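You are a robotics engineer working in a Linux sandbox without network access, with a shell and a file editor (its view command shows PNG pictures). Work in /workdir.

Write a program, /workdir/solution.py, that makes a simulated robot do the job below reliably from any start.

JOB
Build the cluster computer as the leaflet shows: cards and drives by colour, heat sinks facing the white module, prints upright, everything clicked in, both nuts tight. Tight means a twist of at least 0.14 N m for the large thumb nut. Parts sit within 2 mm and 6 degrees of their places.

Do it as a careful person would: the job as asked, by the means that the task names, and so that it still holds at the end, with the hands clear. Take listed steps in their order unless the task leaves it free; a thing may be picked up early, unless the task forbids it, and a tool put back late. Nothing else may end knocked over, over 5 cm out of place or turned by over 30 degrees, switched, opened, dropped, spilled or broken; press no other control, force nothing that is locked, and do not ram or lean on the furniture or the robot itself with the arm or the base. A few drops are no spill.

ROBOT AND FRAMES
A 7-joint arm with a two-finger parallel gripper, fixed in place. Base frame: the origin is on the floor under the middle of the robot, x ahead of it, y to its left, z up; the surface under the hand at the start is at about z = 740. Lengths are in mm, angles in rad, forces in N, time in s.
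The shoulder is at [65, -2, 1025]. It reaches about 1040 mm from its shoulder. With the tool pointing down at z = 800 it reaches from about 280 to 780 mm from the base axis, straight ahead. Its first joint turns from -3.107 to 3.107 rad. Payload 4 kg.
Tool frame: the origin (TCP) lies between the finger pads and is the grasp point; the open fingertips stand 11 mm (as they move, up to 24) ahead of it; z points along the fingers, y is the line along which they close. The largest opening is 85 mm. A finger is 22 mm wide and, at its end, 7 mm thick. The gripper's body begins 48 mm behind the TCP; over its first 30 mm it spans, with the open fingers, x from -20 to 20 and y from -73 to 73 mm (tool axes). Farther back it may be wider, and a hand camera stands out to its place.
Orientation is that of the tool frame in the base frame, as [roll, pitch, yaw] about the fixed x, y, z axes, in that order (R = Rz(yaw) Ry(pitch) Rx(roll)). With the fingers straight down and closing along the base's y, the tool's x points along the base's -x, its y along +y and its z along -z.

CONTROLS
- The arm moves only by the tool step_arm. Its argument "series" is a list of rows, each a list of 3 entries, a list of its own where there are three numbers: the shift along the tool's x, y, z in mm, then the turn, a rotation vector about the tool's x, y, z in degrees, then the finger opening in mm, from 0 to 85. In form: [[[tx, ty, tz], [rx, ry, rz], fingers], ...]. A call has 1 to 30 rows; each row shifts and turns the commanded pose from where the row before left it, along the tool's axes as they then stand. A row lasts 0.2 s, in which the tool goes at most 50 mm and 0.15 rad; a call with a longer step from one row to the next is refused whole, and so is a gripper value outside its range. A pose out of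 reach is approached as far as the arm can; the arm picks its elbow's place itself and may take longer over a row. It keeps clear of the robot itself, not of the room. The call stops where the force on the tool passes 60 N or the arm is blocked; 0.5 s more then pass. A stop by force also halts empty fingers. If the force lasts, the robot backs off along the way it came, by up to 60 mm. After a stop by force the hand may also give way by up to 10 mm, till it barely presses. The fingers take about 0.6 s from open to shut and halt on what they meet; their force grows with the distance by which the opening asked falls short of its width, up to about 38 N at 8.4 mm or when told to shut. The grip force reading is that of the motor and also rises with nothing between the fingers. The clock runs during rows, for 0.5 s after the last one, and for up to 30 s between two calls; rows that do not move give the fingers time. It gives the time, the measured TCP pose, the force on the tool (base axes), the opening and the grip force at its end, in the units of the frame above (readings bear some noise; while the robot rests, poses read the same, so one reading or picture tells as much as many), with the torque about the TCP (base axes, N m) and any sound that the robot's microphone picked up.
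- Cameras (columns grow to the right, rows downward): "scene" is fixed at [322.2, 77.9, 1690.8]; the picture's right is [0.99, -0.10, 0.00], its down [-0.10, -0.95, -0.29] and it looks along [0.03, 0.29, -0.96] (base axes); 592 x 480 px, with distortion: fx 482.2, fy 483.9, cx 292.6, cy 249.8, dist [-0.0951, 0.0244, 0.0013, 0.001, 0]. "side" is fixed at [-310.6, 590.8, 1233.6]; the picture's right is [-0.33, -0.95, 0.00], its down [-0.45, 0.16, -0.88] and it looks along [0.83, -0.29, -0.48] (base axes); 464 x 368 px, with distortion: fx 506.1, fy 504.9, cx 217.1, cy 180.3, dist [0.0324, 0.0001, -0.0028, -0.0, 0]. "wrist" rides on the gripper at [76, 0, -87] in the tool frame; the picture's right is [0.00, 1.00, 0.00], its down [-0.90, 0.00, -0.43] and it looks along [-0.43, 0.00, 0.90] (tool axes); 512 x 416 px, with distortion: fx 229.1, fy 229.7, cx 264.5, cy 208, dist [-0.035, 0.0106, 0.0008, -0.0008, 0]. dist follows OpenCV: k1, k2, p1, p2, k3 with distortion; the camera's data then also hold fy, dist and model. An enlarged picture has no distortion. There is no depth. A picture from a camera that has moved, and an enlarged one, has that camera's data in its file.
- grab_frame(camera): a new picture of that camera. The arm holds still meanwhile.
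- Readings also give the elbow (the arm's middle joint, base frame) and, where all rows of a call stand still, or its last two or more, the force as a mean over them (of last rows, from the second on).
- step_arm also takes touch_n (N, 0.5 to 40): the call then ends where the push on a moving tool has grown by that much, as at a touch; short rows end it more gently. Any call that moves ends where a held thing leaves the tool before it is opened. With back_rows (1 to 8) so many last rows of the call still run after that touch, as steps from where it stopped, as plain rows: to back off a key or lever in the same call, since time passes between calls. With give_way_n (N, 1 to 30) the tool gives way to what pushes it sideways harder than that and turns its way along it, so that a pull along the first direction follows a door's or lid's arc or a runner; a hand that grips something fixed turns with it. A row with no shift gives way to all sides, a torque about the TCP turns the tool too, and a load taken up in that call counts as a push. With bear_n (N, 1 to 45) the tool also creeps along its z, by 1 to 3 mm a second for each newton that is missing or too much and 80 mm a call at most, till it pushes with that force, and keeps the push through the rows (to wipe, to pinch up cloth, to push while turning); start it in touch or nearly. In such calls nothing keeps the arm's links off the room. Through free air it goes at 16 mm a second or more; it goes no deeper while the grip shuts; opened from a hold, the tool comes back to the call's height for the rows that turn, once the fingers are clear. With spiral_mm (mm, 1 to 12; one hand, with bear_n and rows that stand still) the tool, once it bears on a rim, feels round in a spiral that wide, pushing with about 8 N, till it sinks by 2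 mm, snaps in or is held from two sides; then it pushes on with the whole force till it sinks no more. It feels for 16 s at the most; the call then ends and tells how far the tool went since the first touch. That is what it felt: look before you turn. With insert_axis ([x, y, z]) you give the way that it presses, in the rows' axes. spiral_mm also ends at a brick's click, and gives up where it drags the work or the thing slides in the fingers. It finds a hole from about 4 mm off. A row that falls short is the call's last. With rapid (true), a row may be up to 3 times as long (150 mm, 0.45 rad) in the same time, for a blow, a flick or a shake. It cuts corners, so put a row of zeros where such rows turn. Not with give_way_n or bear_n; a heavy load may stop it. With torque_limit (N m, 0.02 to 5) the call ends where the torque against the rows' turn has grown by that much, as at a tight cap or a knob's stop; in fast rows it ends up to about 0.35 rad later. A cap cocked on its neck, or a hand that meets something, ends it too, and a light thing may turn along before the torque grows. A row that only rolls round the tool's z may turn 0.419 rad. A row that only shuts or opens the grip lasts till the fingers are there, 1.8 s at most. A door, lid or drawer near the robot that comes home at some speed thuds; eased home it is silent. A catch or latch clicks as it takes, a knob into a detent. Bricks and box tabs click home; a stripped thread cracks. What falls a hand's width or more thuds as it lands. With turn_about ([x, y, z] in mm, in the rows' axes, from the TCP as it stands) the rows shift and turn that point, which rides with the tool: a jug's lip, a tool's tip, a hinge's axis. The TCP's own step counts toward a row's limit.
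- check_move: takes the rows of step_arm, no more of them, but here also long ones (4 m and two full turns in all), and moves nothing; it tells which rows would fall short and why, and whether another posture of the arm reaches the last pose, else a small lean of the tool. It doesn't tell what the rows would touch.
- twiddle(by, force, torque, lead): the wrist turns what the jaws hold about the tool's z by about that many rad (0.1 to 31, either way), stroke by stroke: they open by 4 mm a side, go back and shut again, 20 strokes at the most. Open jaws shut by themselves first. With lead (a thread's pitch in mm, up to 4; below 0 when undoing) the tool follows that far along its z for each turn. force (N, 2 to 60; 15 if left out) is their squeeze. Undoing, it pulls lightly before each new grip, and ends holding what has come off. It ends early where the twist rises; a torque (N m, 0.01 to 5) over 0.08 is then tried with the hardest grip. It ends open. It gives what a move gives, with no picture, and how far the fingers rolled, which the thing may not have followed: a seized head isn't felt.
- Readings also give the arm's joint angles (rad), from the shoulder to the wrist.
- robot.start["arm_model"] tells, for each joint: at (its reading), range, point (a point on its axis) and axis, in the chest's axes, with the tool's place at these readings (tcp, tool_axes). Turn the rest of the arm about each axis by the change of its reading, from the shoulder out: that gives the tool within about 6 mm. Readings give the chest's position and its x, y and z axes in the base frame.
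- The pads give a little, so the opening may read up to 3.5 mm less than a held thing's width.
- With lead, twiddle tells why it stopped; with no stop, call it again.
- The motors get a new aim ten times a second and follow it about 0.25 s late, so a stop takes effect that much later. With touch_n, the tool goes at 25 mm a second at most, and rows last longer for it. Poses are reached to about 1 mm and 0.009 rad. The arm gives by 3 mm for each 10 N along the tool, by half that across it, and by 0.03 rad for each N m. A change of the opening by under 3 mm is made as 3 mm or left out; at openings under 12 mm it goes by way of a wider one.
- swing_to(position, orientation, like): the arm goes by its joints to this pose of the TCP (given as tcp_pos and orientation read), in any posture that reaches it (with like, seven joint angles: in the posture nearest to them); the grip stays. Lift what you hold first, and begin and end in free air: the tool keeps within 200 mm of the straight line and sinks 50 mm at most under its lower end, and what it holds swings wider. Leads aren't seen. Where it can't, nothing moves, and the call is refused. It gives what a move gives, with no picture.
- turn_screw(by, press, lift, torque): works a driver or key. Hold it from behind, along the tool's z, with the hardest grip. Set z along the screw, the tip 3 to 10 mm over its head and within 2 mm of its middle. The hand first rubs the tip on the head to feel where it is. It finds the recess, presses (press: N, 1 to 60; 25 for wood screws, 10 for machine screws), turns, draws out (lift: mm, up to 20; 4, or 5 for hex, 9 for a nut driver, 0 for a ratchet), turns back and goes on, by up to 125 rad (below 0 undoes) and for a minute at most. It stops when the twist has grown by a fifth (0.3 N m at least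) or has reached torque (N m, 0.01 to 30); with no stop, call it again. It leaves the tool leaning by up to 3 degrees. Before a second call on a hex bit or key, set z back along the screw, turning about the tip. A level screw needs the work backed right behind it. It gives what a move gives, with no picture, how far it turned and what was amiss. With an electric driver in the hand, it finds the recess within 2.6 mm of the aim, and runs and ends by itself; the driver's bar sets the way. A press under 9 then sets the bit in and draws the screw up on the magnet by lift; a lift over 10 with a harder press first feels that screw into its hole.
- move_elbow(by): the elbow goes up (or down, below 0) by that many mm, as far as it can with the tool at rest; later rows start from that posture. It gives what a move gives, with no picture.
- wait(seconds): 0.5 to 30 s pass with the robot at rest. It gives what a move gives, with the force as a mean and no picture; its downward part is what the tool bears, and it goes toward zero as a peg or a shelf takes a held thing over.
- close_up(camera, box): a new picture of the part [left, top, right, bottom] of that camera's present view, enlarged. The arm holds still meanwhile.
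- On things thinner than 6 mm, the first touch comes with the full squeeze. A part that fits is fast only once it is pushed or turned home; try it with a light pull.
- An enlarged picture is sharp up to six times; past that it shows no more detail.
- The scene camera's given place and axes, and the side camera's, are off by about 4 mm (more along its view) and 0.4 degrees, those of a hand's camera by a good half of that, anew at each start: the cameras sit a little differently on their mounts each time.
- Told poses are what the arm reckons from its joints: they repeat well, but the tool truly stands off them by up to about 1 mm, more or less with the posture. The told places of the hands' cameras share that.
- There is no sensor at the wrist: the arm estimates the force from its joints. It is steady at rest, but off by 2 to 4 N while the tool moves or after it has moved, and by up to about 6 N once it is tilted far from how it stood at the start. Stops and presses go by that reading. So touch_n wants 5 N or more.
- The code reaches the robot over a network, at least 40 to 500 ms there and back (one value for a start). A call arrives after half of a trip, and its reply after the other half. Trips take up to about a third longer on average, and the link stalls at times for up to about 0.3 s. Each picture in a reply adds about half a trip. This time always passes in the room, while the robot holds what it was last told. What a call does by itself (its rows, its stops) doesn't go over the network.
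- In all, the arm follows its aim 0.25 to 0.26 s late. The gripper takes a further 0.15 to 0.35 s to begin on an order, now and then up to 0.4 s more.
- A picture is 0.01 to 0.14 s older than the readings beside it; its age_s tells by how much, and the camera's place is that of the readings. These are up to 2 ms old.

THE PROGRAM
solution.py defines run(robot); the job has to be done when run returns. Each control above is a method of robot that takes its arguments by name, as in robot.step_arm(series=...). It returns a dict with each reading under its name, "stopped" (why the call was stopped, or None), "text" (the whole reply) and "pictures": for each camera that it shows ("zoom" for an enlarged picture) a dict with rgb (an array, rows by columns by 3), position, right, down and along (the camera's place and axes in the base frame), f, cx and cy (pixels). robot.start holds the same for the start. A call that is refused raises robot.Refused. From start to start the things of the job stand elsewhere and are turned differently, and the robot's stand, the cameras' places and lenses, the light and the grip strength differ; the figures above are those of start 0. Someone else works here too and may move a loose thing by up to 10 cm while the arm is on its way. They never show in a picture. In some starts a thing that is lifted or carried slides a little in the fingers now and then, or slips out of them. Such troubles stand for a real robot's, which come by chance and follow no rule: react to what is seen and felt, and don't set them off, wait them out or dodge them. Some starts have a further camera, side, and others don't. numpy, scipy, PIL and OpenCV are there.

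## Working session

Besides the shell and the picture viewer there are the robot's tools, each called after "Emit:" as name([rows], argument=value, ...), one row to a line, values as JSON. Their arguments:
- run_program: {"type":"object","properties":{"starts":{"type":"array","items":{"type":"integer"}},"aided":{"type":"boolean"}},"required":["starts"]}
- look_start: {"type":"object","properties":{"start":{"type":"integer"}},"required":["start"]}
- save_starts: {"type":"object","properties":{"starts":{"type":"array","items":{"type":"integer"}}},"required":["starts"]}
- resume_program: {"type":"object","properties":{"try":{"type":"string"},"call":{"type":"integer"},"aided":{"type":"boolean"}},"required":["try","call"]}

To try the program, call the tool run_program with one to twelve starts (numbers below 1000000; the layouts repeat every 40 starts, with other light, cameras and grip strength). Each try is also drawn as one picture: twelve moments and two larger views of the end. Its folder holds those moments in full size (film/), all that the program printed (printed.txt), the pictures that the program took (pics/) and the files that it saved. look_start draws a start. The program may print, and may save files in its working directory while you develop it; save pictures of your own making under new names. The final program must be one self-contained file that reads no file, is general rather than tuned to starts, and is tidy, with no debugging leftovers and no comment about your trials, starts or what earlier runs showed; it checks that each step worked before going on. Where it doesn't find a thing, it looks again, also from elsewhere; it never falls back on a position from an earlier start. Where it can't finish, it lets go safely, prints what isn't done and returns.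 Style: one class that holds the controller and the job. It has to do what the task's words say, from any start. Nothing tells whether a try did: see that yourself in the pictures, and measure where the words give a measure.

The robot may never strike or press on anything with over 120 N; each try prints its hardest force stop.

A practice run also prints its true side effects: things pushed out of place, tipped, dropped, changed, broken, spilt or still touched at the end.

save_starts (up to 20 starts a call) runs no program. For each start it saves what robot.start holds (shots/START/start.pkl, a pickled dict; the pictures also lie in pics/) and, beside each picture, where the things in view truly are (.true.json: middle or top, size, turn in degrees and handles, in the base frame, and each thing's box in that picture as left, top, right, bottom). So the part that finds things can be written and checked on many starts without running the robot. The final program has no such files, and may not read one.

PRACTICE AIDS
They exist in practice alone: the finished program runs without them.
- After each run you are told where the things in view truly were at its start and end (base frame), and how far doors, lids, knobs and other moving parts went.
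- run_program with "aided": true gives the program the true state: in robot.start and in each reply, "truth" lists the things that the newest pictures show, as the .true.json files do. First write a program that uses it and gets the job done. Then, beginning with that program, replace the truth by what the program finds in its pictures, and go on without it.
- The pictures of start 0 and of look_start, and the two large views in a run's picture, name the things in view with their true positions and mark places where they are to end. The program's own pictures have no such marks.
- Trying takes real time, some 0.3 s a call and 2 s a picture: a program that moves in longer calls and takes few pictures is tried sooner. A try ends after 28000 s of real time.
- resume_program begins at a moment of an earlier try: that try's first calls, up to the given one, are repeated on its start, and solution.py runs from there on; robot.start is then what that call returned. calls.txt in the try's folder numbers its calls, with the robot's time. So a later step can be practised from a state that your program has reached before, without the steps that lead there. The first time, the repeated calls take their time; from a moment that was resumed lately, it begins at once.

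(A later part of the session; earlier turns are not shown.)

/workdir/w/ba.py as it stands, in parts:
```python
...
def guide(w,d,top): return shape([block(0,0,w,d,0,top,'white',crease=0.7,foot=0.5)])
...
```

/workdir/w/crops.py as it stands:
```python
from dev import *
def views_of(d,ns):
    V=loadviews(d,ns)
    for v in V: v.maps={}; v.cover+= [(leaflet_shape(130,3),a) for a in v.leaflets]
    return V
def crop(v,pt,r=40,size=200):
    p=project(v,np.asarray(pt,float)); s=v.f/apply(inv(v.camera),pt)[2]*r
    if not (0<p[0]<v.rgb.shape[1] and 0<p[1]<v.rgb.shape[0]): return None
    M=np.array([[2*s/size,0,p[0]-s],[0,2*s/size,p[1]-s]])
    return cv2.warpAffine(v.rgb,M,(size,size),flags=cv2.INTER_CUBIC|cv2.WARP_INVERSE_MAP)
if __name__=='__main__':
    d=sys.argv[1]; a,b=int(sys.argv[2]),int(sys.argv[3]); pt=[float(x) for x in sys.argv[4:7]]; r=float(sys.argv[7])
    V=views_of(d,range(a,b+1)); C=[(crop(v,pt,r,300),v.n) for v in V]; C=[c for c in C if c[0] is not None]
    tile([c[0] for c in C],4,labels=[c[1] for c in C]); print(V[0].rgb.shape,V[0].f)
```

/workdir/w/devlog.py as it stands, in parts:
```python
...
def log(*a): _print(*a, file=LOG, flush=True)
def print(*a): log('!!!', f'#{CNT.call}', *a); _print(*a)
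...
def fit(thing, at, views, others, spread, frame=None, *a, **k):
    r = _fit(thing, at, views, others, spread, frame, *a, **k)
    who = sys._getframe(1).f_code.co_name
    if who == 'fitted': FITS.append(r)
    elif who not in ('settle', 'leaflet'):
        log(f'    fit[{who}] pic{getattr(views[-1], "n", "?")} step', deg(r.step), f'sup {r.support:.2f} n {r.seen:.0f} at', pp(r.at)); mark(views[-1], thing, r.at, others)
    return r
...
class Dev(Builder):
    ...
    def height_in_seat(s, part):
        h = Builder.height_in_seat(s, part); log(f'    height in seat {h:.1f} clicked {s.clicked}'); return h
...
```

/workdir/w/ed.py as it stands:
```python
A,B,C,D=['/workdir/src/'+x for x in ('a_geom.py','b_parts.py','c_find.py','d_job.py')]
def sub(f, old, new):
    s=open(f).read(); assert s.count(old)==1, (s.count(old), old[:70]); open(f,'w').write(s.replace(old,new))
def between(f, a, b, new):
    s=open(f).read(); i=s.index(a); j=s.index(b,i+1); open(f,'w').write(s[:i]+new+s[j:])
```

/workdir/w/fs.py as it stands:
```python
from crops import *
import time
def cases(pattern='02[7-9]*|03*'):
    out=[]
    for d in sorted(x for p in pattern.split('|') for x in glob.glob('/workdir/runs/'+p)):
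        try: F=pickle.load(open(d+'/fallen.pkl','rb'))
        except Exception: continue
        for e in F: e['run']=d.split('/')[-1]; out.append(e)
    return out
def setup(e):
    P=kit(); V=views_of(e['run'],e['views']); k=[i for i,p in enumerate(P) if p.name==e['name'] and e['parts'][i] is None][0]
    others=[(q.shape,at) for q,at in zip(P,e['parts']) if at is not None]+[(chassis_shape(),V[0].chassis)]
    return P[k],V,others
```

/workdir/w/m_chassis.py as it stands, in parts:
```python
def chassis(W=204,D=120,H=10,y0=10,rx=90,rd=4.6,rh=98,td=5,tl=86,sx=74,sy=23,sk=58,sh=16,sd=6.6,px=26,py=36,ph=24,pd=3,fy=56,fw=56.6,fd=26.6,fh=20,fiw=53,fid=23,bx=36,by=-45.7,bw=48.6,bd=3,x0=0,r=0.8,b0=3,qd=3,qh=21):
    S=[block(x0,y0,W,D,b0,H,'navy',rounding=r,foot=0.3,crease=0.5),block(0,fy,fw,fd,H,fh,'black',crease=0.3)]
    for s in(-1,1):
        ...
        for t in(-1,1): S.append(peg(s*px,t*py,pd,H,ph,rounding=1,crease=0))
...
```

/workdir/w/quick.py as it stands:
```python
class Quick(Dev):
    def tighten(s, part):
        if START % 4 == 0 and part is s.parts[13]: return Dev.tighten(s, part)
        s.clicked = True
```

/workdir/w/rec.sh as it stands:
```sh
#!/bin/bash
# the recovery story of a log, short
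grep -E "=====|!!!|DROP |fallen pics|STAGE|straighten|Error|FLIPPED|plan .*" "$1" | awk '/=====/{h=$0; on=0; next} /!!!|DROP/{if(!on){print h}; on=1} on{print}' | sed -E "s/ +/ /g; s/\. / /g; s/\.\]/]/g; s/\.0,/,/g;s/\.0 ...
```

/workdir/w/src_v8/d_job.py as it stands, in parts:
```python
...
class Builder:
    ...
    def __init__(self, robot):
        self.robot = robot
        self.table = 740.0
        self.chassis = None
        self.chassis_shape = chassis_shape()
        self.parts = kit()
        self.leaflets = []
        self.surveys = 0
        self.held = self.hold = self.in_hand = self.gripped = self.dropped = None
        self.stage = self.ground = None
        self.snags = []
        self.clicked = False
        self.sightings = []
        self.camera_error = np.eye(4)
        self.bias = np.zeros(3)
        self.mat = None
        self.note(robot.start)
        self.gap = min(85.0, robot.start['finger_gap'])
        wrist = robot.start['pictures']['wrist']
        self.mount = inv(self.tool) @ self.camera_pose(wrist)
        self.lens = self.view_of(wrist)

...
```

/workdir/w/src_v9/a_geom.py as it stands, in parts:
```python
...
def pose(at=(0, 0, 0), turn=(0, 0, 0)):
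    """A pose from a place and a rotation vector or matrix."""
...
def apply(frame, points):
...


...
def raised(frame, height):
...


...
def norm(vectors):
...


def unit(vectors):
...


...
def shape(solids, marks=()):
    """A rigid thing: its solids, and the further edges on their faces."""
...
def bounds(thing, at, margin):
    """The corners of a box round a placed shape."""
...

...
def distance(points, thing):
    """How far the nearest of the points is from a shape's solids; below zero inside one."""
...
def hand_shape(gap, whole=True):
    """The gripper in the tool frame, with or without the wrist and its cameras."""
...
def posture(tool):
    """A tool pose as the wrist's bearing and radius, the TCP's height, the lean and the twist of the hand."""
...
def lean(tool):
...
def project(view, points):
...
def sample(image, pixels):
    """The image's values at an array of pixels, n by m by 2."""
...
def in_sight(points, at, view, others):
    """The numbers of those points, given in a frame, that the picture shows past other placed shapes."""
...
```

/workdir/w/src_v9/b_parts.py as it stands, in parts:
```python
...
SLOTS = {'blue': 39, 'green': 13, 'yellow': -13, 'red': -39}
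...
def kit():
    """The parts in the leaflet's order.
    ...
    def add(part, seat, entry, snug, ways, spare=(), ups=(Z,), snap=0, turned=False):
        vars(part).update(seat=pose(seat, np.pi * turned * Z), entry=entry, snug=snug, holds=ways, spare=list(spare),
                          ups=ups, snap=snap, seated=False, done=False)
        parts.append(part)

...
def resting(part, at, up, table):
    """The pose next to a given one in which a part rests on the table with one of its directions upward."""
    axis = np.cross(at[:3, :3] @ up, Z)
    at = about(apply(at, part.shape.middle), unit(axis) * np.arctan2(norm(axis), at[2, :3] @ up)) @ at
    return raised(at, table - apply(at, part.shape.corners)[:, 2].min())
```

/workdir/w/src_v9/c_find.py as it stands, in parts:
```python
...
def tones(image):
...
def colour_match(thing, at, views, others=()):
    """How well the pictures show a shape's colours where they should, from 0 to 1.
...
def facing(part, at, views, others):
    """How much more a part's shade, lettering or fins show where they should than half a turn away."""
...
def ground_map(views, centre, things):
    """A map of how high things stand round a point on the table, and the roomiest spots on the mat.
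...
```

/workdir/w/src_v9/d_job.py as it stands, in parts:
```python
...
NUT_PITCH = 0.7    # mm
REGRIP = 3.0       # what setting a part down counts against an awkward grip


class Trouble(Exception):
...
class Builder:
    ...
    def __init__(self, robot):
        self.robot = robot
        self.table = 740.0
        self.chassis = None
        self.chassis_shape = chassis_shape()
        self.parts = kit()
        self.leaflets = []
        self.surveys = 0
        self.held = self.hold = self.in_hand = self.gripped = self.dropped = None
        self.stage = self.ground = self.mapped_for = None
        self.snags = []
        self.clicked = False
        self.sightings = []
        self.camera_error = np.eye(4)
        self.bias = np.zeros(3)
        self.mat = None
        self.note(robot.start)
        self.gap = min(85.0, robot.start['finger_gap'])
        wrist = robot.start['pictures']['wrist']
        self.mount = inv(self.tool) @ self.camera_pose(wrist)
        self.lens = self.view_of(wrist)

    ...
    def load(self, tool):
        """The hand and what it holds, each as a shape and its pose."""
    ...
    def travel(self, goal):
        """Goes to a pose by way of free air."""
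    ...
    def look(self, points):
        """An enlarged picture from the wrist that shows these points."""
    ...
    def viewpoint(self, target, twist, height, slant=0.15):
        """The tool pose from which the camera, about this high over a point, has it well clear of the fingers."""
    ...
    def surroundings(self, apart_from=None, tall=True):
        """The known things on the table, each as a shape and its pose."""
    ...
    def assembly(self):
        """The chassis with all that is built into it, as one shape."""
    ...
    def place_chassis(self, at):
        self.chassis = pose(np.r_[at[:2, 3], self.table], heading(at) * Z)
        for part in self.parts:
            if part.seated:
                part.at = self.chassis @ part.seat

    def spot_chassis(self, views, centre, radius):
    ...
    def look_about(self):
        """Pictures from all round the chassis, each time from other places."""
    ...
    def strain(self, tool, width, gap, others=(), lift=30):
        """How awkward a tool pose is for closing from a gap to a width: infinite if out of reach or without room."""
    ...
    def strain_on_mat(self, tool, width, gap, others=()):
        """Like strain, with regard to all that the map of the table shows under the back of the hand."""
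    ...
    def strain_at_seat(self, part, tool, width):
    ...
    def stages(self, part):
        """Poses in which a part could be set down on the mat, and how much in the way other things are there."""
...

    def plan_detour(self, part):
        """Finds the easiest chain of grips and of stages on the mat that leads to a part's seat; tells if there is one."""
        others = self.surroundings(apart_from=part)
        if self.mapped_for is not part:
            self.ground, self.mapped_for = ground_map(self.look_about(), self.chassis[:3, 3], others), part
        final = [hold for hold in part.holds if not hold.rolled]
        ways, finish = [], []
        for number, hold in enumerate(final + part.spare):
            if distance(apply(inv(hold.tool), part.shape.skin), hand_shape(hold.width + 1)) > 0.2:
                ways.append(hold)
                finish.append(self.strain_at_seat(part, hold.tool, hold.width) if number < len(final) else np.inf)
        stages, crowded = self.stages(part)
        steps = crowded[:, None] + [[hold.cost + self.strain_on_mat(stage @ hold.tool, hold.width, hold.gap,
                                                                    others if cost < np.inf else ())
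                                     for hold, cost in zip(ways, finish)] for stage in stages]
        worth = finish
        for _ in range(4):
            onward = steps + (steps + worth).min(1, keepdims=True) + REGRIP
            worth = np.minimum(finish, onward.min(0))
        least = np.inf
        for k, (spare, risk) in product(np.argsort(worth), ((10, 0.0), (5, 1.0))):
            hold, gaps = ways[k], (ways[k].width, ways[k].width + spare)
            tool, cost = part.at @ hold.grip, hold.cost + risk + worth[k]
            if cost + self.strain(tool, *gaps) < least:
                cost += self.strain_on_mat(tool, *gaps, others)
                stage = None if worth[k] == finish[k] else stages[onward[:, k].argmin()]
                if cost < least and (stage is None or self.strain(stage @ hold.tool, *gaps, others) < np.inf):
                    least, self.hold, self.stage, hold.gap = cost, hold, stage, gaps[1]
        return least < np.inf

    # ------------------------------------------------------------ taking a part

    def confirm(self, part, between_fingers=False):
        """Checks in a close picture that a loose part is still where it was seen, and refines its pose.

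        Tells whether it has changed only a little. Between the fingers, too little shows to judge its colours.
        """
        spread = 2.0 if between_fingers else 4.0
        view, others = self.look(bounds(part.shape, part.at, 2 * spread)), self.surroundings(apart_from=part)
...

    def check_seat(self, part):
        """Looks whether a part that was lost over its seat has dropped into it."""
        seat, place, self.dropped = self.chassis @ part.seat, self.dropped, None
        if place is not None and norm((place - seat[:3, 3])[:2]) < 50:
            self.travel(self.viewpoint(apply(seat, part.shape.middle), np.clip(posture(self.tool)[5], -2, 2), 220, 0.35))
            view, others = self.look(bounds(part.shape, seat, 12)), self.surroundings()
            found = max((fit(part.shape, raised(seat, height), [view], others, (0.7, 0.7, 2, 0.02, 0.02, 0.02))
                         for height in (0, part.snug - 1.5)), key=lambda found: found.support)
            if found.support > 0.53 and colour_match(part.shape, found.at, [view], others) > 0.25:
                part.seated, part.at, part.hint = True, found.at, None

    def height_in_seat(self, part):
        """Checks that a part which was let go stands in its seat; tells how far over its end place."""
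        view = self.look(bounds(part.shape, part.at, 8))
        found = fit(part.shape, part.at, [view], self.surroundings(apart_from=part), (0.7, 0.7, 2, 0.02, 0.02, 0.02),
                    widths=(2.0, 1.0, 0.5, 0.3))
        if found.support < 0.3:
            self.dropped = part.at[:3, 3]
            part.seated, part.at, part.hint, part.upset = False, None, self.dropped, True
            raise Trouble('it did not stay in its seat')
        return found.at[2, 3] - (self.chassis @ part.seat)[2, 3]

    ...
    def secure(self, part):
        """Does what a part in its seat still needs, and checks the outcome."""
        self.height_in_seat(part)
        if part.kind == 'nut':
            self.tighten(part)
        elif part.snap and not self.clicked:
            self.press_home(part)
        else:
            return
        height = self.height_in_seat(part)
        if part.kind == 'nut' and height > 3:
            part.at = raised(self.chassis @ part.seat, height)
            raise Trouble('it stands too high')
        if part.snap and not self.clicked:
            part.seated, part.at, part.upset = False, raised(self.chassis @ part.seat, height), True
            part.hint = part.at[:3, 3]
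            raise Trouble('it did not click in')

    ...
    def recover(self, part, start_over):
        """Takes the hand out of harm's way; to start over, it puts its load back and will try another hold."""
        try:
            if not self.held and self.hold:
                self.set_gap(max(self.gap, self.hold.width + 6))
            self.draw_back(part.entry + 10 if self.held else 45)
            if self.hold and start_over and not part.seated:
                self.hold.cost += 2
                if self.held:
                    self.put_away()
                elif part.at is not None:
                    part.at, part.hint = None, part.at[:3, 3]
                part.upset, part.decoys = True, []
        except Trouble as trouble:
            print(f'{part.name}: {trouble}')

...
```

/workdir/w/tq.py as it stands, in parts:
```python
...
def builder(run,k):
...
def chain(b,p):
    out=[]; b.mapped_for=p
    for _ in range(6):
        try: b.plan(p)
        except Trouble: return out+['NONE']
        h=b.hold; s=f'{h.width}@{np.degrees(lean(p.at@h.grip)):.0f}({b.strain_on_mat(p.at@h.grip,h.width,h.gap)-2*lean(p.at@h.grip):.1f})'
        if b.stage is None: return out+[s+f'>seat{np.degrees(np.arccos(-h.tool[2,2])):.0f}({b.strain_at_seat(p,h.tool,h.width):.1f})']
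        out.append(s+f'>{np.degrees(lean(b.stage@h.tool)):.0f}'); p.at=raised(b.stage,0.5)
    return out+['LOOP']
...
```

View /workdir/w/m.png

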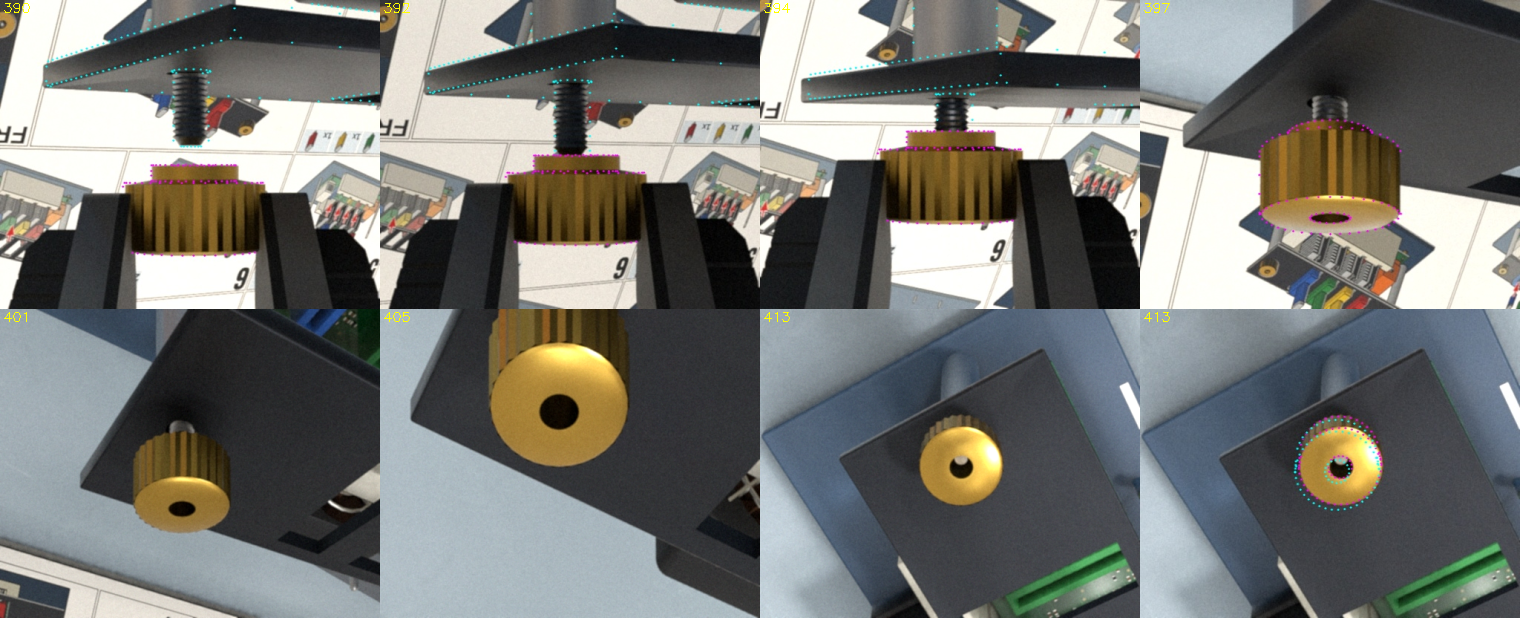

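```bash
cd /workdir/w && python - <<'EOF'
from ed import *
sub(B, "    axis = np.cross(at[:3, :3] @ up, Z)\n", "    axis = np.cross(at[:3, :3] @ up, Z) + 1e-7 * at[:3, 1]\n")
between(D, "        least = np.inf\n        for k, (spare, risk)", "    # ------------------------------------------------------------ taking a part", '''        least, turns = np.inf, part.turns if part.turns > 2 and abs(part.at[2, 2]) > 0.95 else 1
        sources = [part.at @ pose(turn=2 * np.pi * turn / turns * Z) for turn in range(turns)]
        for k, (spare, risk), source in product(np.argsort(worth), ((10, 0.0), (5, 1.0)), sources):
            hold, gaps = ways[k], (ways[k].width, ways[k].width + spare)
            tool, cost = source @ hold.grip, hold.cost + risk + worth[k]
            if cost < least and cost + self.strain(tool, *gaps) < least:
                cost += self.strain_on_mat(tool, *gaps, others)
                stage = None if worth[k] == finish[k] else stages[onward[:, k].argmin()]
                if cost < least and (stage is None or self.strain(stage @ hold.tool, *gaps, others) < np.inf):
                    least, part.at, self.hold, self.stage, hold.gap = cost, source, hold, stage, gaps[1]
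        return least < np.inf

''')
sub(D, '''        for part in self.parts:
            if part.seated:
                part.at = self.chassis @ part.seat
''', '''        for part in self.parts:
            if part.done:
                part.at = self.chassis @ part.seat
''')
between(D, "    def check_seat(self, part):", "    def height_in_seat(self, part):", '''    def look_at_seat(self, part):
        """A picture of a part's seat from above; the chassis is measured anew by it."""
        seat = self.chassis @ part.seat
        self.travel(self.viewpoint(apply(seat, part.shape.middle), np.clip(posture(self.tool)[5], -2, 2), 220, 0.35))
        view = self.look(bounds(part.shape, seat, 30))
        found = fit(self.assembly(), self.chassis, [view], [(part.shape, seat)], (2, 2, 0.3, 0.002, 0.002, 0.01), seat)
        if found.support > 0.45:
            self.place_chassis(found.at)
        return view

    def check_seat(self, part):
        """Looks whether a part that was lost over its seat has dropped into it."""
        place, self.dropped = self.dropped, None
        if place is not None and norm((place - (self.chassis @ part.seat)[:3, 3])[:2]) < 50:
            view, others = self.look_at_seat(part), self.surroundings()
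            found = max((fit(part.shape, raised(self.chassis @ part.seat, height), [view], others, SEATED)
                         for height in (0, part.snug - 1.5)), key=lambda found: found.support)
            if found.support > 0.53 and colour_match(part.shape, found.at, [view], others) > 0.25:
                part.seated, part.at, part.hint = True, found.at, None

''')
sub(D, '''self.surroundings(apart_from=part), (0.7, 0.7, 2, 0.02, 0.02, 0.02),
                    widths=(2.0, 1.0, 0.5, 0.3))''', '''self.surroundings(apart_from=part), SEATED)''')
sub(D, "REGRIP = 3.0       # what setting a part down counts against an awkward grip\n", "REGRIP = 3.0       # what setting a part down counts against an awkward grip\nSEATED = (0.7, 0.7, 2, 0.02, 0.02, 0.02)  # how far off its pose a part in its seat may be\n")
sub(D, '''        self.height_in_seat(part)
        if part.kind == 'nut':
''', '''        if lean(self.tool) > 0.4 and part.kind == 'nut' or norm((self.tool - part.at)[:3, 3]) > 170:
            height = (part.at - self.chassis @ part.seat)[2, 3]
            self.look_at_seat(part)
            part.at = raised(self.chassis @ part.seat, height)
        self.height_in_seat(part)
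        if part.kind == 'nut':
''')
s=open('quick.py').read(); open('quick.py','w').write(s.replace("        s.clicked = True\n","        s.clicked = True; part.at = s.chassis @ part.seat; s.skip = True\n    def height_in_seat(s, part):\n        if vars(s).pop('skip', 0): return 0.0\n        return Dev.height_in_seat(s, part)\n"))
EOF
cat > tq5.py <<'EOF'
# replan from the last fallen result of a run
exec(open('/workdir/w/tq.py').read().split("if __name__")[0])
for a in sys.argv[1:]:
    run,k,n=a.split(':'); k=int(k); b=builder(run,'c'+n); p=b.parts[k]
    F=[e for e in pickle.load(open(f'/workdir/runs/{run}/fallen.pkl','rb')) if e['views'][-1]<=int(n) and e['starts']][-1]
    p.at=F['best']; p.upset=True; t0=time.time(); print(a,(inv(b.chassis)@p.at)[:3,3].round(),p.at[2,:3].round(1),*chain(b,p),f'{time.time()-t0:.0f}s',flush=True)
EOF
grep -h "no room" ../runs/031_start2001/log.txt | head -1; export OMP_NUM_THREADS=1; (timeout 560 python tq5.py 031_start2004:13:298 031_start2006:13:233 031_start2012:13:252 > o1.txt 2>&1 & timeout 560 python tq5.py 031_start2023:13:235 031_start2001:14:307 > o2.txt 2>&1; wait); cat o1.txt o2.txt
```

```text
!!! #307 nut: the hand has no room to take it
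031_start2004:13:298 [ -8. 115.  12.] [ 0.  0. -1.] 20@45(0.0)>45 20@60(0.5)>seat30(1.9) 72s
031_start2006:13:233 [60. 79. 12.] [ 0. -0. -1.] 20@15(0.0)>15 20@45(0.0)>45 20@60(0.0)>seat30(1.9) 107s
031_start2012:13:252 [ 48. 160.  12.] [ 0.  0. -1.] 20@0(0.0)>0 20@0(0.0)>0 20@0(0.0)>0 20@0(0.0)>0 20@0(0.0)>0 20@0(0.0)>0 LOOP 115s
031_start2023:13:235 [-61.  80.  12.] [-0. -0. -1.] 20@0(17.4)>0 20@45(0.0)>45 20@60(0.0)>seat30(2.0) 83s
031_start2001:14:307 [90. 50. 22.] [ 0. -0. -1.] 20@2(1.0)>0 20@45(0.0)>45 20@30(0.0)>seat60(2.7) 85s
```

```bash
cd /workdir/w && python - <<'EOF'
from ed import *
between(D, "    def plan_detour(self, part):", "    # ------------------------------------------------------------ taking a part", '''    def rate_detours(self, part):
        """All ways to hold a part and all stages for it, and how awkward each way is at its seat and on each stage."""
        others, final = self.surroundings(apart_from=part), [hold for hold in part.holds if not hold.rolled]
        ways, finish = [], []
        for number, hold in enumerate(final + part.spare):
            if distance(apply(inv(hold.tool), part.shape.skin), hand_shape(hold.width + 1)) > 0.2:
                ways.append(hold)
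                finish.append(self.strain_at_seat(part, hold.tool, hold.width) if number < len(final) else np.inf)
        stages, crowded = self.stages(part)
        strains = [[self.strain_on_mat(stage @ hold.tool, hold.width, hold.gap, others) for hold in ways] for stage in stages]
        return ways, stages, finish, crowded[:, None] + strains

    def plan_detour(self, part):
        """Finds the easiest chain of grips and of stages on the mat that leads to a part's seat; tells if there is one."""
        others = self.surroundings(apart_from=part)
        if part.detours is None:
            self.ground = ground_map(self.look_about(), self.chassis[:3, 3], others)
            part.detours = self.rate_detours(part)
        ways, stages, finish, strains = part.detours
        steps, worth = strains + [hold.cost for hold in ways], finish
        for _ in range(4):
            onward = steps + (steps + worth).min(1, keepdims=True) + REGRIP
            worth = np.minimum(finish, onward.min(0))
        least, turns = np.inf, part.turns if part.turns > 2 and abs(part.at[2, 2]) > 0.95 else 1
        sources = [part.at @ pose(turn=2 * np.pi * turn / turns * Z) for turn in range(turns)]
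        for k, (spare, risk), source in product(np.argsort(worth), ((10, 0.0), (5, 1.0)), sources):
            hold, gaps = ways[k], (ways[k].width, ways[k].width + spare)
            tool, cost = source @ hold.grip, hold.cost + risk + worth[k]
            if cost < least and cost + self.strain(tool, *gaps) < least:
                cost += self.strain_on_mat(tool, *gaps, others)
                if cost < least:
                    least, part.at, self.hold, hold.gap = cost, source, hold, gaps[1]
                    self.stage = None if worth[k] == finish[k] else stages[onward[:, k].argmin()]
        return least < np.inf

''')
sub(D, "self.stage = self.ground = self.mapped_for = None", "self.stage = self.ground = None")
sub(D, "                part.upset, part.decoys = True, []\n        except", "                part.upset, part.decoys, part.detours = True, [], None\n        except")
sub(B, "ups=ups, snap=snap, seated=False, done=False)", "ups=ups, snap=snap, seated=False, done=False, detours=None)")
s=open('tq.py').read(); open('tq.py','w').write(s.replace("out=[]; b.mapped_for=p","out=[]; p.detours=b.rate_detours(p)"))
EOF
export OMP_NUM_THREADS=1; (timeout 560 python tq5.py 031_start2012:13:252 031_start2006:13:233  > o1.txt 2>&1 & timeout 560 python tq.py '[3,5,6,15]' 030_start422 > o2.txt 2>&1; wait); cat o1.txt o2.txt
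```

```text
031_start2012:13:252 [ 48. 160.  12.] [ 0.  0. -1.] 20@45(0.1)>45 20@60(0.6)>seat30(1.9) 75s
031_start2006:13:233 [60. 79. 12.] [ 0. -0. -1.] 20@15(0.0)>15 20@45(0.0)>45 20@60(0.0)>seat30(1.9) 95s
422 3 guide [-1. -0. -0.] 12@0(0.0)>0 12@60(0.0)>seat30(1.9) 170s
422 5 fan [0. 1. 0.] 50@60(2.2)>seat30(1.3) 34s
422 6 blue card [-1.  -0.  -0.1] 44@6(0.0)>6 44@46(0.0)>seat50(1.7) 30s
422 15 blue drive [0. 1. 0.] 8@0(0.0)>0 8@50(0.0)>seat40(2.2) 19s
```

```bash
cd /workdir && for s in 2004 2033; do awk '/===== 3/{on=1} /===== 5/{on=0} on' runs/031_start$s/log.txt | grep -E "plan|confirm|!!!|fallen" | sed -E 's/ +/ /g; s/ \| .* TRUE/ TRUE/' | cut -c1-200; echo; done; w/rec.sh runs/031_start2012/log.txt 220 | grep -A6 "12 plate"; for s in 2001 2003 2004 2006 2008 2011 2012 2016 2023 2028 2033 2036; do grep -E "== saved (3|5|10) " runs/031_start$s/log.txt | awk '{printf "%s ", $6}'; echo -n "| "; done
```

```text
 plan 12 [ 0. 0. 48.2] cost 0.00 gap 22.0 [ 1.22 714.42 788.62 -0. -0. 0.07] 0.0s along [ 0. -0. -1.] 
 confirm pic73 step [-0.12 -0.43 -0.62 -0.02 -0.03 0.02] sup 0.75 match 0.90 n 114 at [303.3 671.7 739.8 74.1 0.1]
 confirm pic76 step [0.32 0.2 0.14 0.01 0.02 0.02] sup 0.82 match 0.87 n 121 at [303.2 672.1 739.9 74.1 0.1]
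!!! #79 guide: DROPPED
 fallen pics 83-90 19s 0.74 (0.68/0.99) [339. 576. 746.] up [-0. -1. 0.] TRUE [([340.0, 577.0, 746.0], 90, -107.0), ([259.0, 584.0, 760.0], 0, -41.0)]
 fallen pics 92-96 11s 0.74 (0.69/0.98) [339. 575. 746.] up [-0. -1. -0.] TRUE [([340.0, 577.0, 746.0], 90, -107.0), ([259.0, 584.0, 760.0], 0, -41.0)]
 plan 41 [ 5.5 -15.74 20.5 ] cost 0.30 gap 51 [ 1.12 645.15 761.66 -0. 0. 0.15] 28.5s along [ 0. 1. -0.] STAGE [ 93. 482. 745.] up [-0. -1. 0.] lean 0
 confirm pic116 step [-0.37 0.01 0.09 0. -0.03 0.02] sup 0.80 match 1.00 n 90 at [358.6 568.9 745.9 72.6 90. ]
 confirm pic118 step [-0.09 -0.02 -0.24 0. 0. 0.03] sup 0.80 match 0.99 n 91 at [358.8 568.8 745.9 72.6 90. ]
 fallen pics 128-132 13s 0.70 (0.65/0.99) [ 93. 482. 746.] up [ 0. -1. 0.] TRUE [([93.0, 484.0, 746.0], 90, -49.0), ([93.0, 484.0, 771.0], 90, -49.0), ([259.0, 584.0, 760.0], 0, -41.0)]
 plan 41 [ 9.62 -16.66 20.5 ] cost 0.50 gap 51 [ 1.69 610.96 762.58 -0.29 0.43 0.59] 28.7s along [-0.5 0.87 -0. ] STAGE [289. 334. 793.] up [ 1. -0. 0.] lean 60
 confirm pic134 step [-0.35 -0.28 -0.8 -0. 0.13 0.08] sup 0.78 match 0.87 n 88 at [109.1 495.8 746.2 130.8 90. ]
 confirm pic136 step [-0.22 -0.16 -0.11 -0. -0.04 0.07] sup 0.76 match 0.79 n 86 at [109.3 495.7 746.3 130.9 90. ]
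 fallen pics 148-152 16s 0.66 (0.66/1.00) [290. 333. 795.] up [ 1. -0.01 0. ] TRUE [([291.0, 335.0, 794.0], 90, -66.0), ([259.0, 584.0, 760.0], 0, -41.0)]
 plan 12 [12.1 0. 44.96] cost 1.00 gap 22 [ 1.77 287.06 806.73 -1.05 0.02 -1.59] 29.5s along [-0.5 -0. -0.87] 
 confirm pic154 step [-0.06 -0.24 -0.24 -0.28 -0.02 -0.13] sup 0.77 match 1.00 n 113 at [310.8 336.6 794.6 103.5 90. ]
 confirm pic156 step [ -0.07 -0.23 -0.22 -0.02 -0.36 179.85] sup 0.67 match 0.94 n 98 at [311.1 336.4 794.5 -64.1 90. ]
!!! #156 guide: it does not lie as it seemed to
 plan 12 [-12.1 -0. 44.96] cost 1.00 gap 22 [ 1.77 286.03 806.57 -1.05 0.02 -1.59] 32.7s along [ 0.5 0. -0.87] 
 confirm pic163 step [ 0.02 -0.37 0.23 -0.16 -0. -0.02] sup 0.68 match 1.00 n 100 at [310.8 336.7 794.5 -61.9 90. ]
 confirm pic165 step [ 0.03 0.09 0.07 0.02 -0.01 -0.04] sup 0.69 match 0.93 n 100 at [310.7 336.6 794.4 -54.7 90. ]

 plan 12 [ 0. 0. 48.2] cost 0.00 gap 22.0 [ 1.29 693.15 788.51 -0. -0.01 -2.04] 0.1s along [ 0. -0. -1.] 
 confirm pic77 step [ 0.44 -1.12 -0.36 -0.04 -0.03 -0.31] sup 0.81 match 0.89 n 123 at [254. 667.5 739.9 -43.6 0.5]
 confirm pic80 step [-0.68 0.54 0.07 -0.03 0.01 0.09] sup 0.82 match 0.86 n 121 at [253.9 668.3 740. -43.5 0.5]
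!!! #83 guide: DROPPED
 fallen pics 87-94 17s 0.78 (0.72/1.00) [280. 683. 746.] up [ 0. -1. 0.] TRUE [([280.0, 683.0, 746.0], 90, 148.0), ([472.0, 615.0, 760.0], 0, 133.0)]
 fallen pics 96-100 10s 0.69 (0.64/0.99) [280. 683. 746.] up [-0. -1. 0.] TRUE [([280.0, 683.0, 746.0], 90, 148.0), ([472.0, 615.0, 760.0], 0, 133.0)]
 plan 41 [ 9.62 -16.66 20.5 ] cost 0.50 gap 51 [ 1.03 695.31 762.56 0.52 -0.01 1.55] 28.9s along [-0.5 0.87 0. ] STAGE [ 62. 520. 793.] up [1. 0. 0.] lean 60
 confirm pic120 step [ 0.17 -0.08 -0.11 0. 0.05 -0. ] sup 0.82 match 0.99 n 74 at [269. 665.5 746. -32.2 90. ]
 confirm pic122 step [-0.12 -0.03 0.14 0. -0.02 -0. ] sup 0.82 match 0.99 n 74 at [268.9 665.7 746. -32.2 90. ]
 fallen pics 133-137 14s 0.70 (0.65/0.99) [ 61. 519. 794.] up [ 1. 0. -0.] TRUE [([61.0, 520.0, 794.0], 90, -32.0), ([61.0, 522.0, 818.0], 90, 78.0), ([472.0, 615.0, 760.0], 0, 133.0)]
 plan 12 [12.1 0. 44.96] cost 1.00 gap 22 [ 2.15 376.4 806. -1.03 -0.2 -1.38] 29.4s along [-0.5 -0. -0.87] 
 confirm pic139 step [-0.04 -0.03 -0.31 -0.04 0.02 -0.07] sup 0.80 match 0.99 n 117 at [ 76.1 533.7 793.9 -36.2 90. ]
 confirm pic141 step [ -0.11 -0.25 -0.59 -0.03 -0. 179.93] sup 0.70 match 0.97 n 103 at [ 76.7 533.9 793.8 134.2 90. ]
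!!! #141 guide: it does not lie as it seemed to
 plan 12 [-12.1 -0. 44.96] cost 1.00 gap 22 [ 2.15 376.09 805.86 -1.03 -0.2 -1.38] 31.0s along [ 0.5 0. -0.87] 
 confirm pic145 step [ 0.08 -0.34 0.22 -0.02 0.27 179.98] sup 0.81 match 0.99 n 119 at [ 76.3 534. 793.7 -42.7 90. ]
 plan 12 [12.1 0. 44.96] cost 1.00 gap 22 [ 2.15 375.36 805.79 -1.03 -0.21 -1.38] 29.7s along [-0.5 -0. -0.87] 
 confirm pic147 step [-0.06 0.13 0.14 0.01 -0. 0.01] sup 0.81 match 0.99 n 119 at [ 76.1 534. 793.6 -43.6 90. ]
 confirm pic149 step [ -0.11 -0.07 -0.31 -0.03 0.03 179.99] sup 0.71 match 0.97 n 103 at [ 76.4 534.1 793.5 132.1 90. ]
!!! #149 guide: it does not lie as it seemed to
 fallen pics 153-160 19s 0.32 (0.33/0.58) [ 43. 513. 766.] up [-0.15 -0.01 0.99] TRUE [([61.0, 520.0, 794.0], 90, -32.0), ([472.0, 615.0, 760.0], 0, 133.0)]
 fallen pics 162-166 14s 0.72 (0.67/0.98) [ 62. 519. 794.] up [ 1. -0. -0.] TRUE [([61.0, 520.0, 794.0], 90, -32.0), ([472.0, 615.0, 760.0], 0, 133.0)]
 plan 12 [12.1 -0. 44.96] cost 1.00 gap 22 [ 2.15 375.35 806. -1.03 -0.2 1.77] 30.8s along [-0.5 0. -0.87] 
 confirm pic168 step [ 0.53 0.13 -1.19 -0.23 0.02 -0.07] sup 0.75 match 0.69 n 80 at [ 77. 534.2 794.4 -36.6 90. ]
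 confirm pic170 step [ 0.14 0.05 0.85 -0.01 0.01 -0.05] sup 0.75 match 0.66 n 74 at [ 76.4 533.7 794.6 -36.8 90. ]

===== 12 plate
!!! #176 plate: it slipped out of the fingers
  180-187 0.79 (0.79/1.00) [338 227 755] up [-0 -0 1] TRUE [([338, 228, 754], 0, -55)]
  189-193 0.77 (0.77/1.00) [338 227 753] up [-0 -0 1] TRUE [([338, 228, 754], 0, -55)]
 plan 58 [ 0 0 14.22] cost 0.00 [ 0.69 358.6 765.5 -0 -0 1.49] along [ 0 -0 -1] 
===== 13 nut
DROP nut row 5
71 118 141 | 99 116 195 | 71 179 198 | 73 90 133 | 71 154 171 | 73 94 174 | 71 114 135 | 75 94 176 | 75 120 139 | 76 97 142 | 75 187 204 | 77 100 182 | 
```

```bash
cd /workdir/w && cat > tgv.py <<'EOF'
from fs import *
import re
def groove(at, view, others):
    def contrast(y, heights):
        points = np.array([(x + step, y, z) for x in SLOTS.values() for z in heights for step in (-6.5, 0, 6.5)])
        shown = np.isin(np.arange(len(points)), in_sight(points, at, view, others)).reshape(-1, 3).all(1)
        levels = tones(sample(view.image, project(view, apply(at, points))[None]))[0, :, 0].reshape(-1, 3)[shown]
        return np.median(np.minimum(levels[:, 0], levels[:, 2]) - levels[:, 1]) if shown.sum() > 1 else np.nan
    eye = apply(inv(at), view.camera[:3, 3])
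    side, end = np.sign(eye[1]), 41.0 * (eye[2] > 20)
    slants = abs(unit(eye - 6 * side * Y - 20.5 * Z)[1]), unit(eye - end * Z)[2] * (1 if end else -1)
    return side, slants[0], contrast(6 * side, (8, 20, 32)), end, slants[1], contrast(4.5, [end]), contrast(-4.5, [end])
part=kit()[3]; ims=[];L=[]
for run in sys.argv[1:]:
    T=open(f'/workdir/runs/{run}/log.txt').read()
    for m in re.finditer(r'===== ([34]) guide(.*?)(?======|\Z)',T,re.S):
        k=int(m[1])
        if '!!!' not in m[2]: continue
        for n in re.findall(r'(confirm|feel) pic(\d+)',m[2]):
            v=views_of(run,[int(n[1])])[0]; at=v.parts[k][1] if n[0]=='confirm' else v.tool@v.in_hand
            if n[0]=='feel' and (last=='feel'): continue
            last=n[0]
            at=fit(part.shape,at,[v],(),(2,2,1,.02,.02,.05)).at
            g=groove(at,v,())
            print(run[-4:],*n,at[2,:3].round(1),f'old {facing(part,at,[v],()):+.2f} | side {g[0]:+.0f} sl {g[1]:.2f} c {g[2]:+.2f} | end {g[3]:.0f} sl {g[4]:.2f} c+ {g[5]:+.2f} c- {g[6]:+.2f}')
EOF
OMP_NUM_THREADS=1 python tgv.py 031_start2001 031_start2004 031_start2008 031_start2012 031_start2023 031_start2033
```

```text
2001 confirm 73 [ 0. -0.  1.] old +0.59 | side -1 sl 0.03 c -0.02 | end 41 sl 0.89 c+ +0.51 c- -0.04
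2001 confirm 76 [ 0. -0.  1.] old +0.49 | side -1 sl 0.04 c -0.04 | end 41 sl 0.79 c+ +0.47 c- -0.08
2001 confirm 98 [ 0. -0.  1.] old +0.56 | side -1 sl 0.02 c -0.04 | end 41 sl 0.85 c+ +0.49 c- -0.01
2001 confirm 100 [-0. -0.  1.] old +0.51 | side -1 sl 0.03 c -0.06 | end 41 sl 0.73 c+ +0.30 c- -0.08
2001 feel 104 [ 0. -0.  1.] old +0.56 | side -1 sl 0.03 c -0.06 | end 41 sl 0.72 c+ +0.41 c- -0.09
2004 confirm 73 [ 0. -0.  1.] old +0.57 | side +1 sl 0.02 c -0.13 | end 41 sl 0.89 c+ +0.53 c- -0.00
2004 confirm 76 [-0.  0.  1.] old +0.54 | side -1 sl 0.03 c -0.04 | end 41 sl 0.78 c+ +0.48 c- -0.07
2004 confirm 116 [-0. -1. -0.] old +0.00 | side -1 sl 0.88 c -0.01 | end 0 sl -0.11 c+ -0.01 c- -0.03
2004 confirm 118 [-0. -1.  0.] old +0.00 | side -1 sl 0.77 c -0.02 | end 41 sl -0.15 c+ -0.06 c- -0.18
2004 feel 122 [-0. -1.  0.] old +0.00 | side -1 sl 0.77 c -0.04 | end 41 sl -0.15 c+ -0.08 c- -0.03
2004 confirm 134 [-0. -1. -0.] old +0.00 | side -1 sl 0.65 c -0.02 | end 41 sl -0.12 c+ -0.04 c- -0.02
2004 confirm 136 [-0. -1.  0.] old +0.00 | side -1 sl 0.38 c -0.01 | end 41 sl -0.14 c+ -0.07 c- -0.01
2004 feel 140 [ 1. -0. -0.] old +0.00 | side -1 sl 0.39 c -0.07 | end 41 sl -0.15 c+ -0.17 c- -0.05
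2004 confirm 154 [ 1. -0. -0.] old +0.01 | side +1 sl 0.02 c -0.02 | end 41 sl 0.23 c+ -0.04 c- -0.03
2004 confirm 156 [ 1. -0. -0.] old -0.06 | side +1 sl 0.03 c -0.07 | end 41 sl 0.32 c+ -0.14 c- -0.02
2004 confirm 163 [-1.  0. -0.] old +0.00 | side -1 sl 0.03 c -0.05 | end 41 sl 0.23 c+ -0.03 c- -0.02
2004 confirm 165 [-1. -0.  0.] old +0.08 | side +1 sl 0.04 c -0.02 | end 41 sl 0.32 c+ -0.02 c- -0.06
2004 feel 169 [ 0. -0.  1.] old -0.19 | side -1 sl 0.03 c -0.01 | end 41 sl 0.32 c+ -0.04 c- +0.16
2008 confirm 73 [-0.  0.  1.] old +0.60 | side +1 sl 0.03 c -0.17 | end 41 sl 0.89 c+ +0.49 c- -0.01
2008 confirm 76 [-0.  0.  1.] old +0.49 | side +1 sl 0.04 c -0.15 | end 41 sl 0.77 c+ +0.31 c- -0.07
2008 confirm 117 [ 0.  -1.  -0.1] old +0.00 | side -1 sl 0.99 c +0.57 | end 41 sl -0.11 c+ +0.19 c- +0.44
2008 confirm 119 [ 0.  -1.  -0.1] old +0.00 | side -1 sl 0.98 c +0.33 | end 41 sl -0.16 c+ +0.27 c- +0.48
2008 feel 123 [-1.  0.  0.] old +0.00 | side -1 sl 0.98 c +0.79 | end 41 sl -0.16 c+ +nan c- +nan
2008 confirm 136 [-1.  0.  0.] old +0.12 | side -1 sl 0.03 c -0.04 | end 41 sl 0.23 c+ -0.02 c- -0.24
2008 confirm 138 [-1.  0.  0.] old +0.27 | side -1 sl 0.04 c -0.07 | end 41 sl 0.31 c+ -0.02 c- -0.30
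2008 feel 142 [ 0. -0.  1.] old -0.16 | side -1 sl 0.04 c -0.06 | end 41 sl 0.31 c+ -0.06 c- +0.17
2012 confirm 73 [0. 0. 1.] old +0.67 | side +1 sl 0.03 c -0.17 | end 41 sl 0.89 c+ +0.60 c- -0.05
2012 confirm 76 [-0. -0.  1.] old +0.63 | side +1 sl 0.03 c -0.13 | end 41 sl 0.79 c+ +0.50 c- -0.11
2012 confirm 98 [ 0. -0.  1.] old +0.60 | side +1 sl 0.03 c -0.18 | end 41 sl 0.89 c+ +0.56 c- -0.05
2012 confirm 100 [ 0. -0.  1.] old +0.58 | side +1 sl 0.03 c -0.09 | end 41 sl 0.79 c+ +0.52 c- -0.07
2012 feel 104 [-0.  0.  1.] old +0.52 | side +1 sl 0.04 c -0.11 | end 41 sl 0.79 c+ +0.27 c- -0.18
2023 confirm 77 [0. 0. 1.] old +0.49 | side +1 sl 0.03 c +0.14 | end 41 sl 0.98 c+ +0.80 c- +0.00
2023 confirm 80 [0. 0. 1.] old +0.53 | side -1 sl 0.03 c -0.05 | end 41 sl 0.96 c+ +0.68 c- -0.03
2023 confirm 103 [-0. -0.  1.] old +0.50 | side +1 sl 0.03 c -0.24 | end 41 sl 0.79 c+ +0.39 c- -0.03
2023 confirm 105 [ 0. -0.  1.] old +0.33 | side +1 sl 0.02 c -0.07 | end 41 sl 0.57 c+ +0.15 c- -0.08
2023 feel 110 [-0. -0.  1.] old +0.44 | side +1 sl 0.04 c -0.13 | end 41 sl 0.59 c+ +0.25 c- -0.08
2033 confirm 77 [0. 0. 1.] old +0.62 | side +1 sl 0.02 c -0.03 | end 41 sl 0.89 c+ +0.36 c- -0.00
2033 confirm 80 [-0.  0.  1.] old +0.53 | side -1 sl 0.04 c -0.07 | end 41 sl 0.78 c+ +0.33 c- -0.09
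2033 confirm 120 [ 0. -1.  0.] old +0.00 | side -1 sl 1.00 c -0.02 | end 41 sl -0.10 c+ -0.01 c- -0.02
2033 confirm 122 [ 0. -1.  0.] old +0.00 | side -1 sl 1.00 c -0.02 | end 41 sl -0.15 c+ -0.08 c- -0.07
2033 feel 127 [ 1. -0.  0.] old +0.00 | side -1 sl 0.99 c -0.05 | end 41 sl -0.14 c+ -0.04 c- -0.06
2033 confirm 139 [1. 0. 0.] old +0.05 | side +1 sl 0.03 c -0.02 | end 41 sl 0.24 c+ -0.08 c- -0.05
2033 confirm 141 [ 1.  0. -0.] old -0.18 | side +1 sl 0.04 c -0.08 | end 41 sl 0.33 c+ -0.25 c- -0.06
2033 confirm 145 [-1. -0.  0.] old -0.09 | side +1 sl 0.03 c -0.01 | end 41 sl 0.23 c+ -0.04 c- -0.03
2033 confirm 147 [1. 0. 0.] old +0.09 | side -1 sl 0.03 c -0.02 | end 41 sl 0.23 c+ -0.05 c- -0.05
2033 confirm 149 [ 1.  0. -0.] old -0.15 | side -1 sl 0.04 c -0.02 | end 41 sl 0.33 c+ -0.23 c- -0.04
2033 confirm 168 [1. 0. 0.] old +0.27 | side +1 sl 0.04 c -0.10 | end 41 sl 0.94 c+ +0.09 c- -0.06
2033 confirm 170 [1. 0. 0.] old +0.36 | side -1 sl 0.04 c -0.03 | end 41 sl 1.00 c+ +0.32 c- -0.05
2033 feel 175 [0. 0. 1.] old +0.42 | side +1 sl 0.04 c -0.23 | end 41 sl 1.00 c+ +0.36 c- -0.08
```

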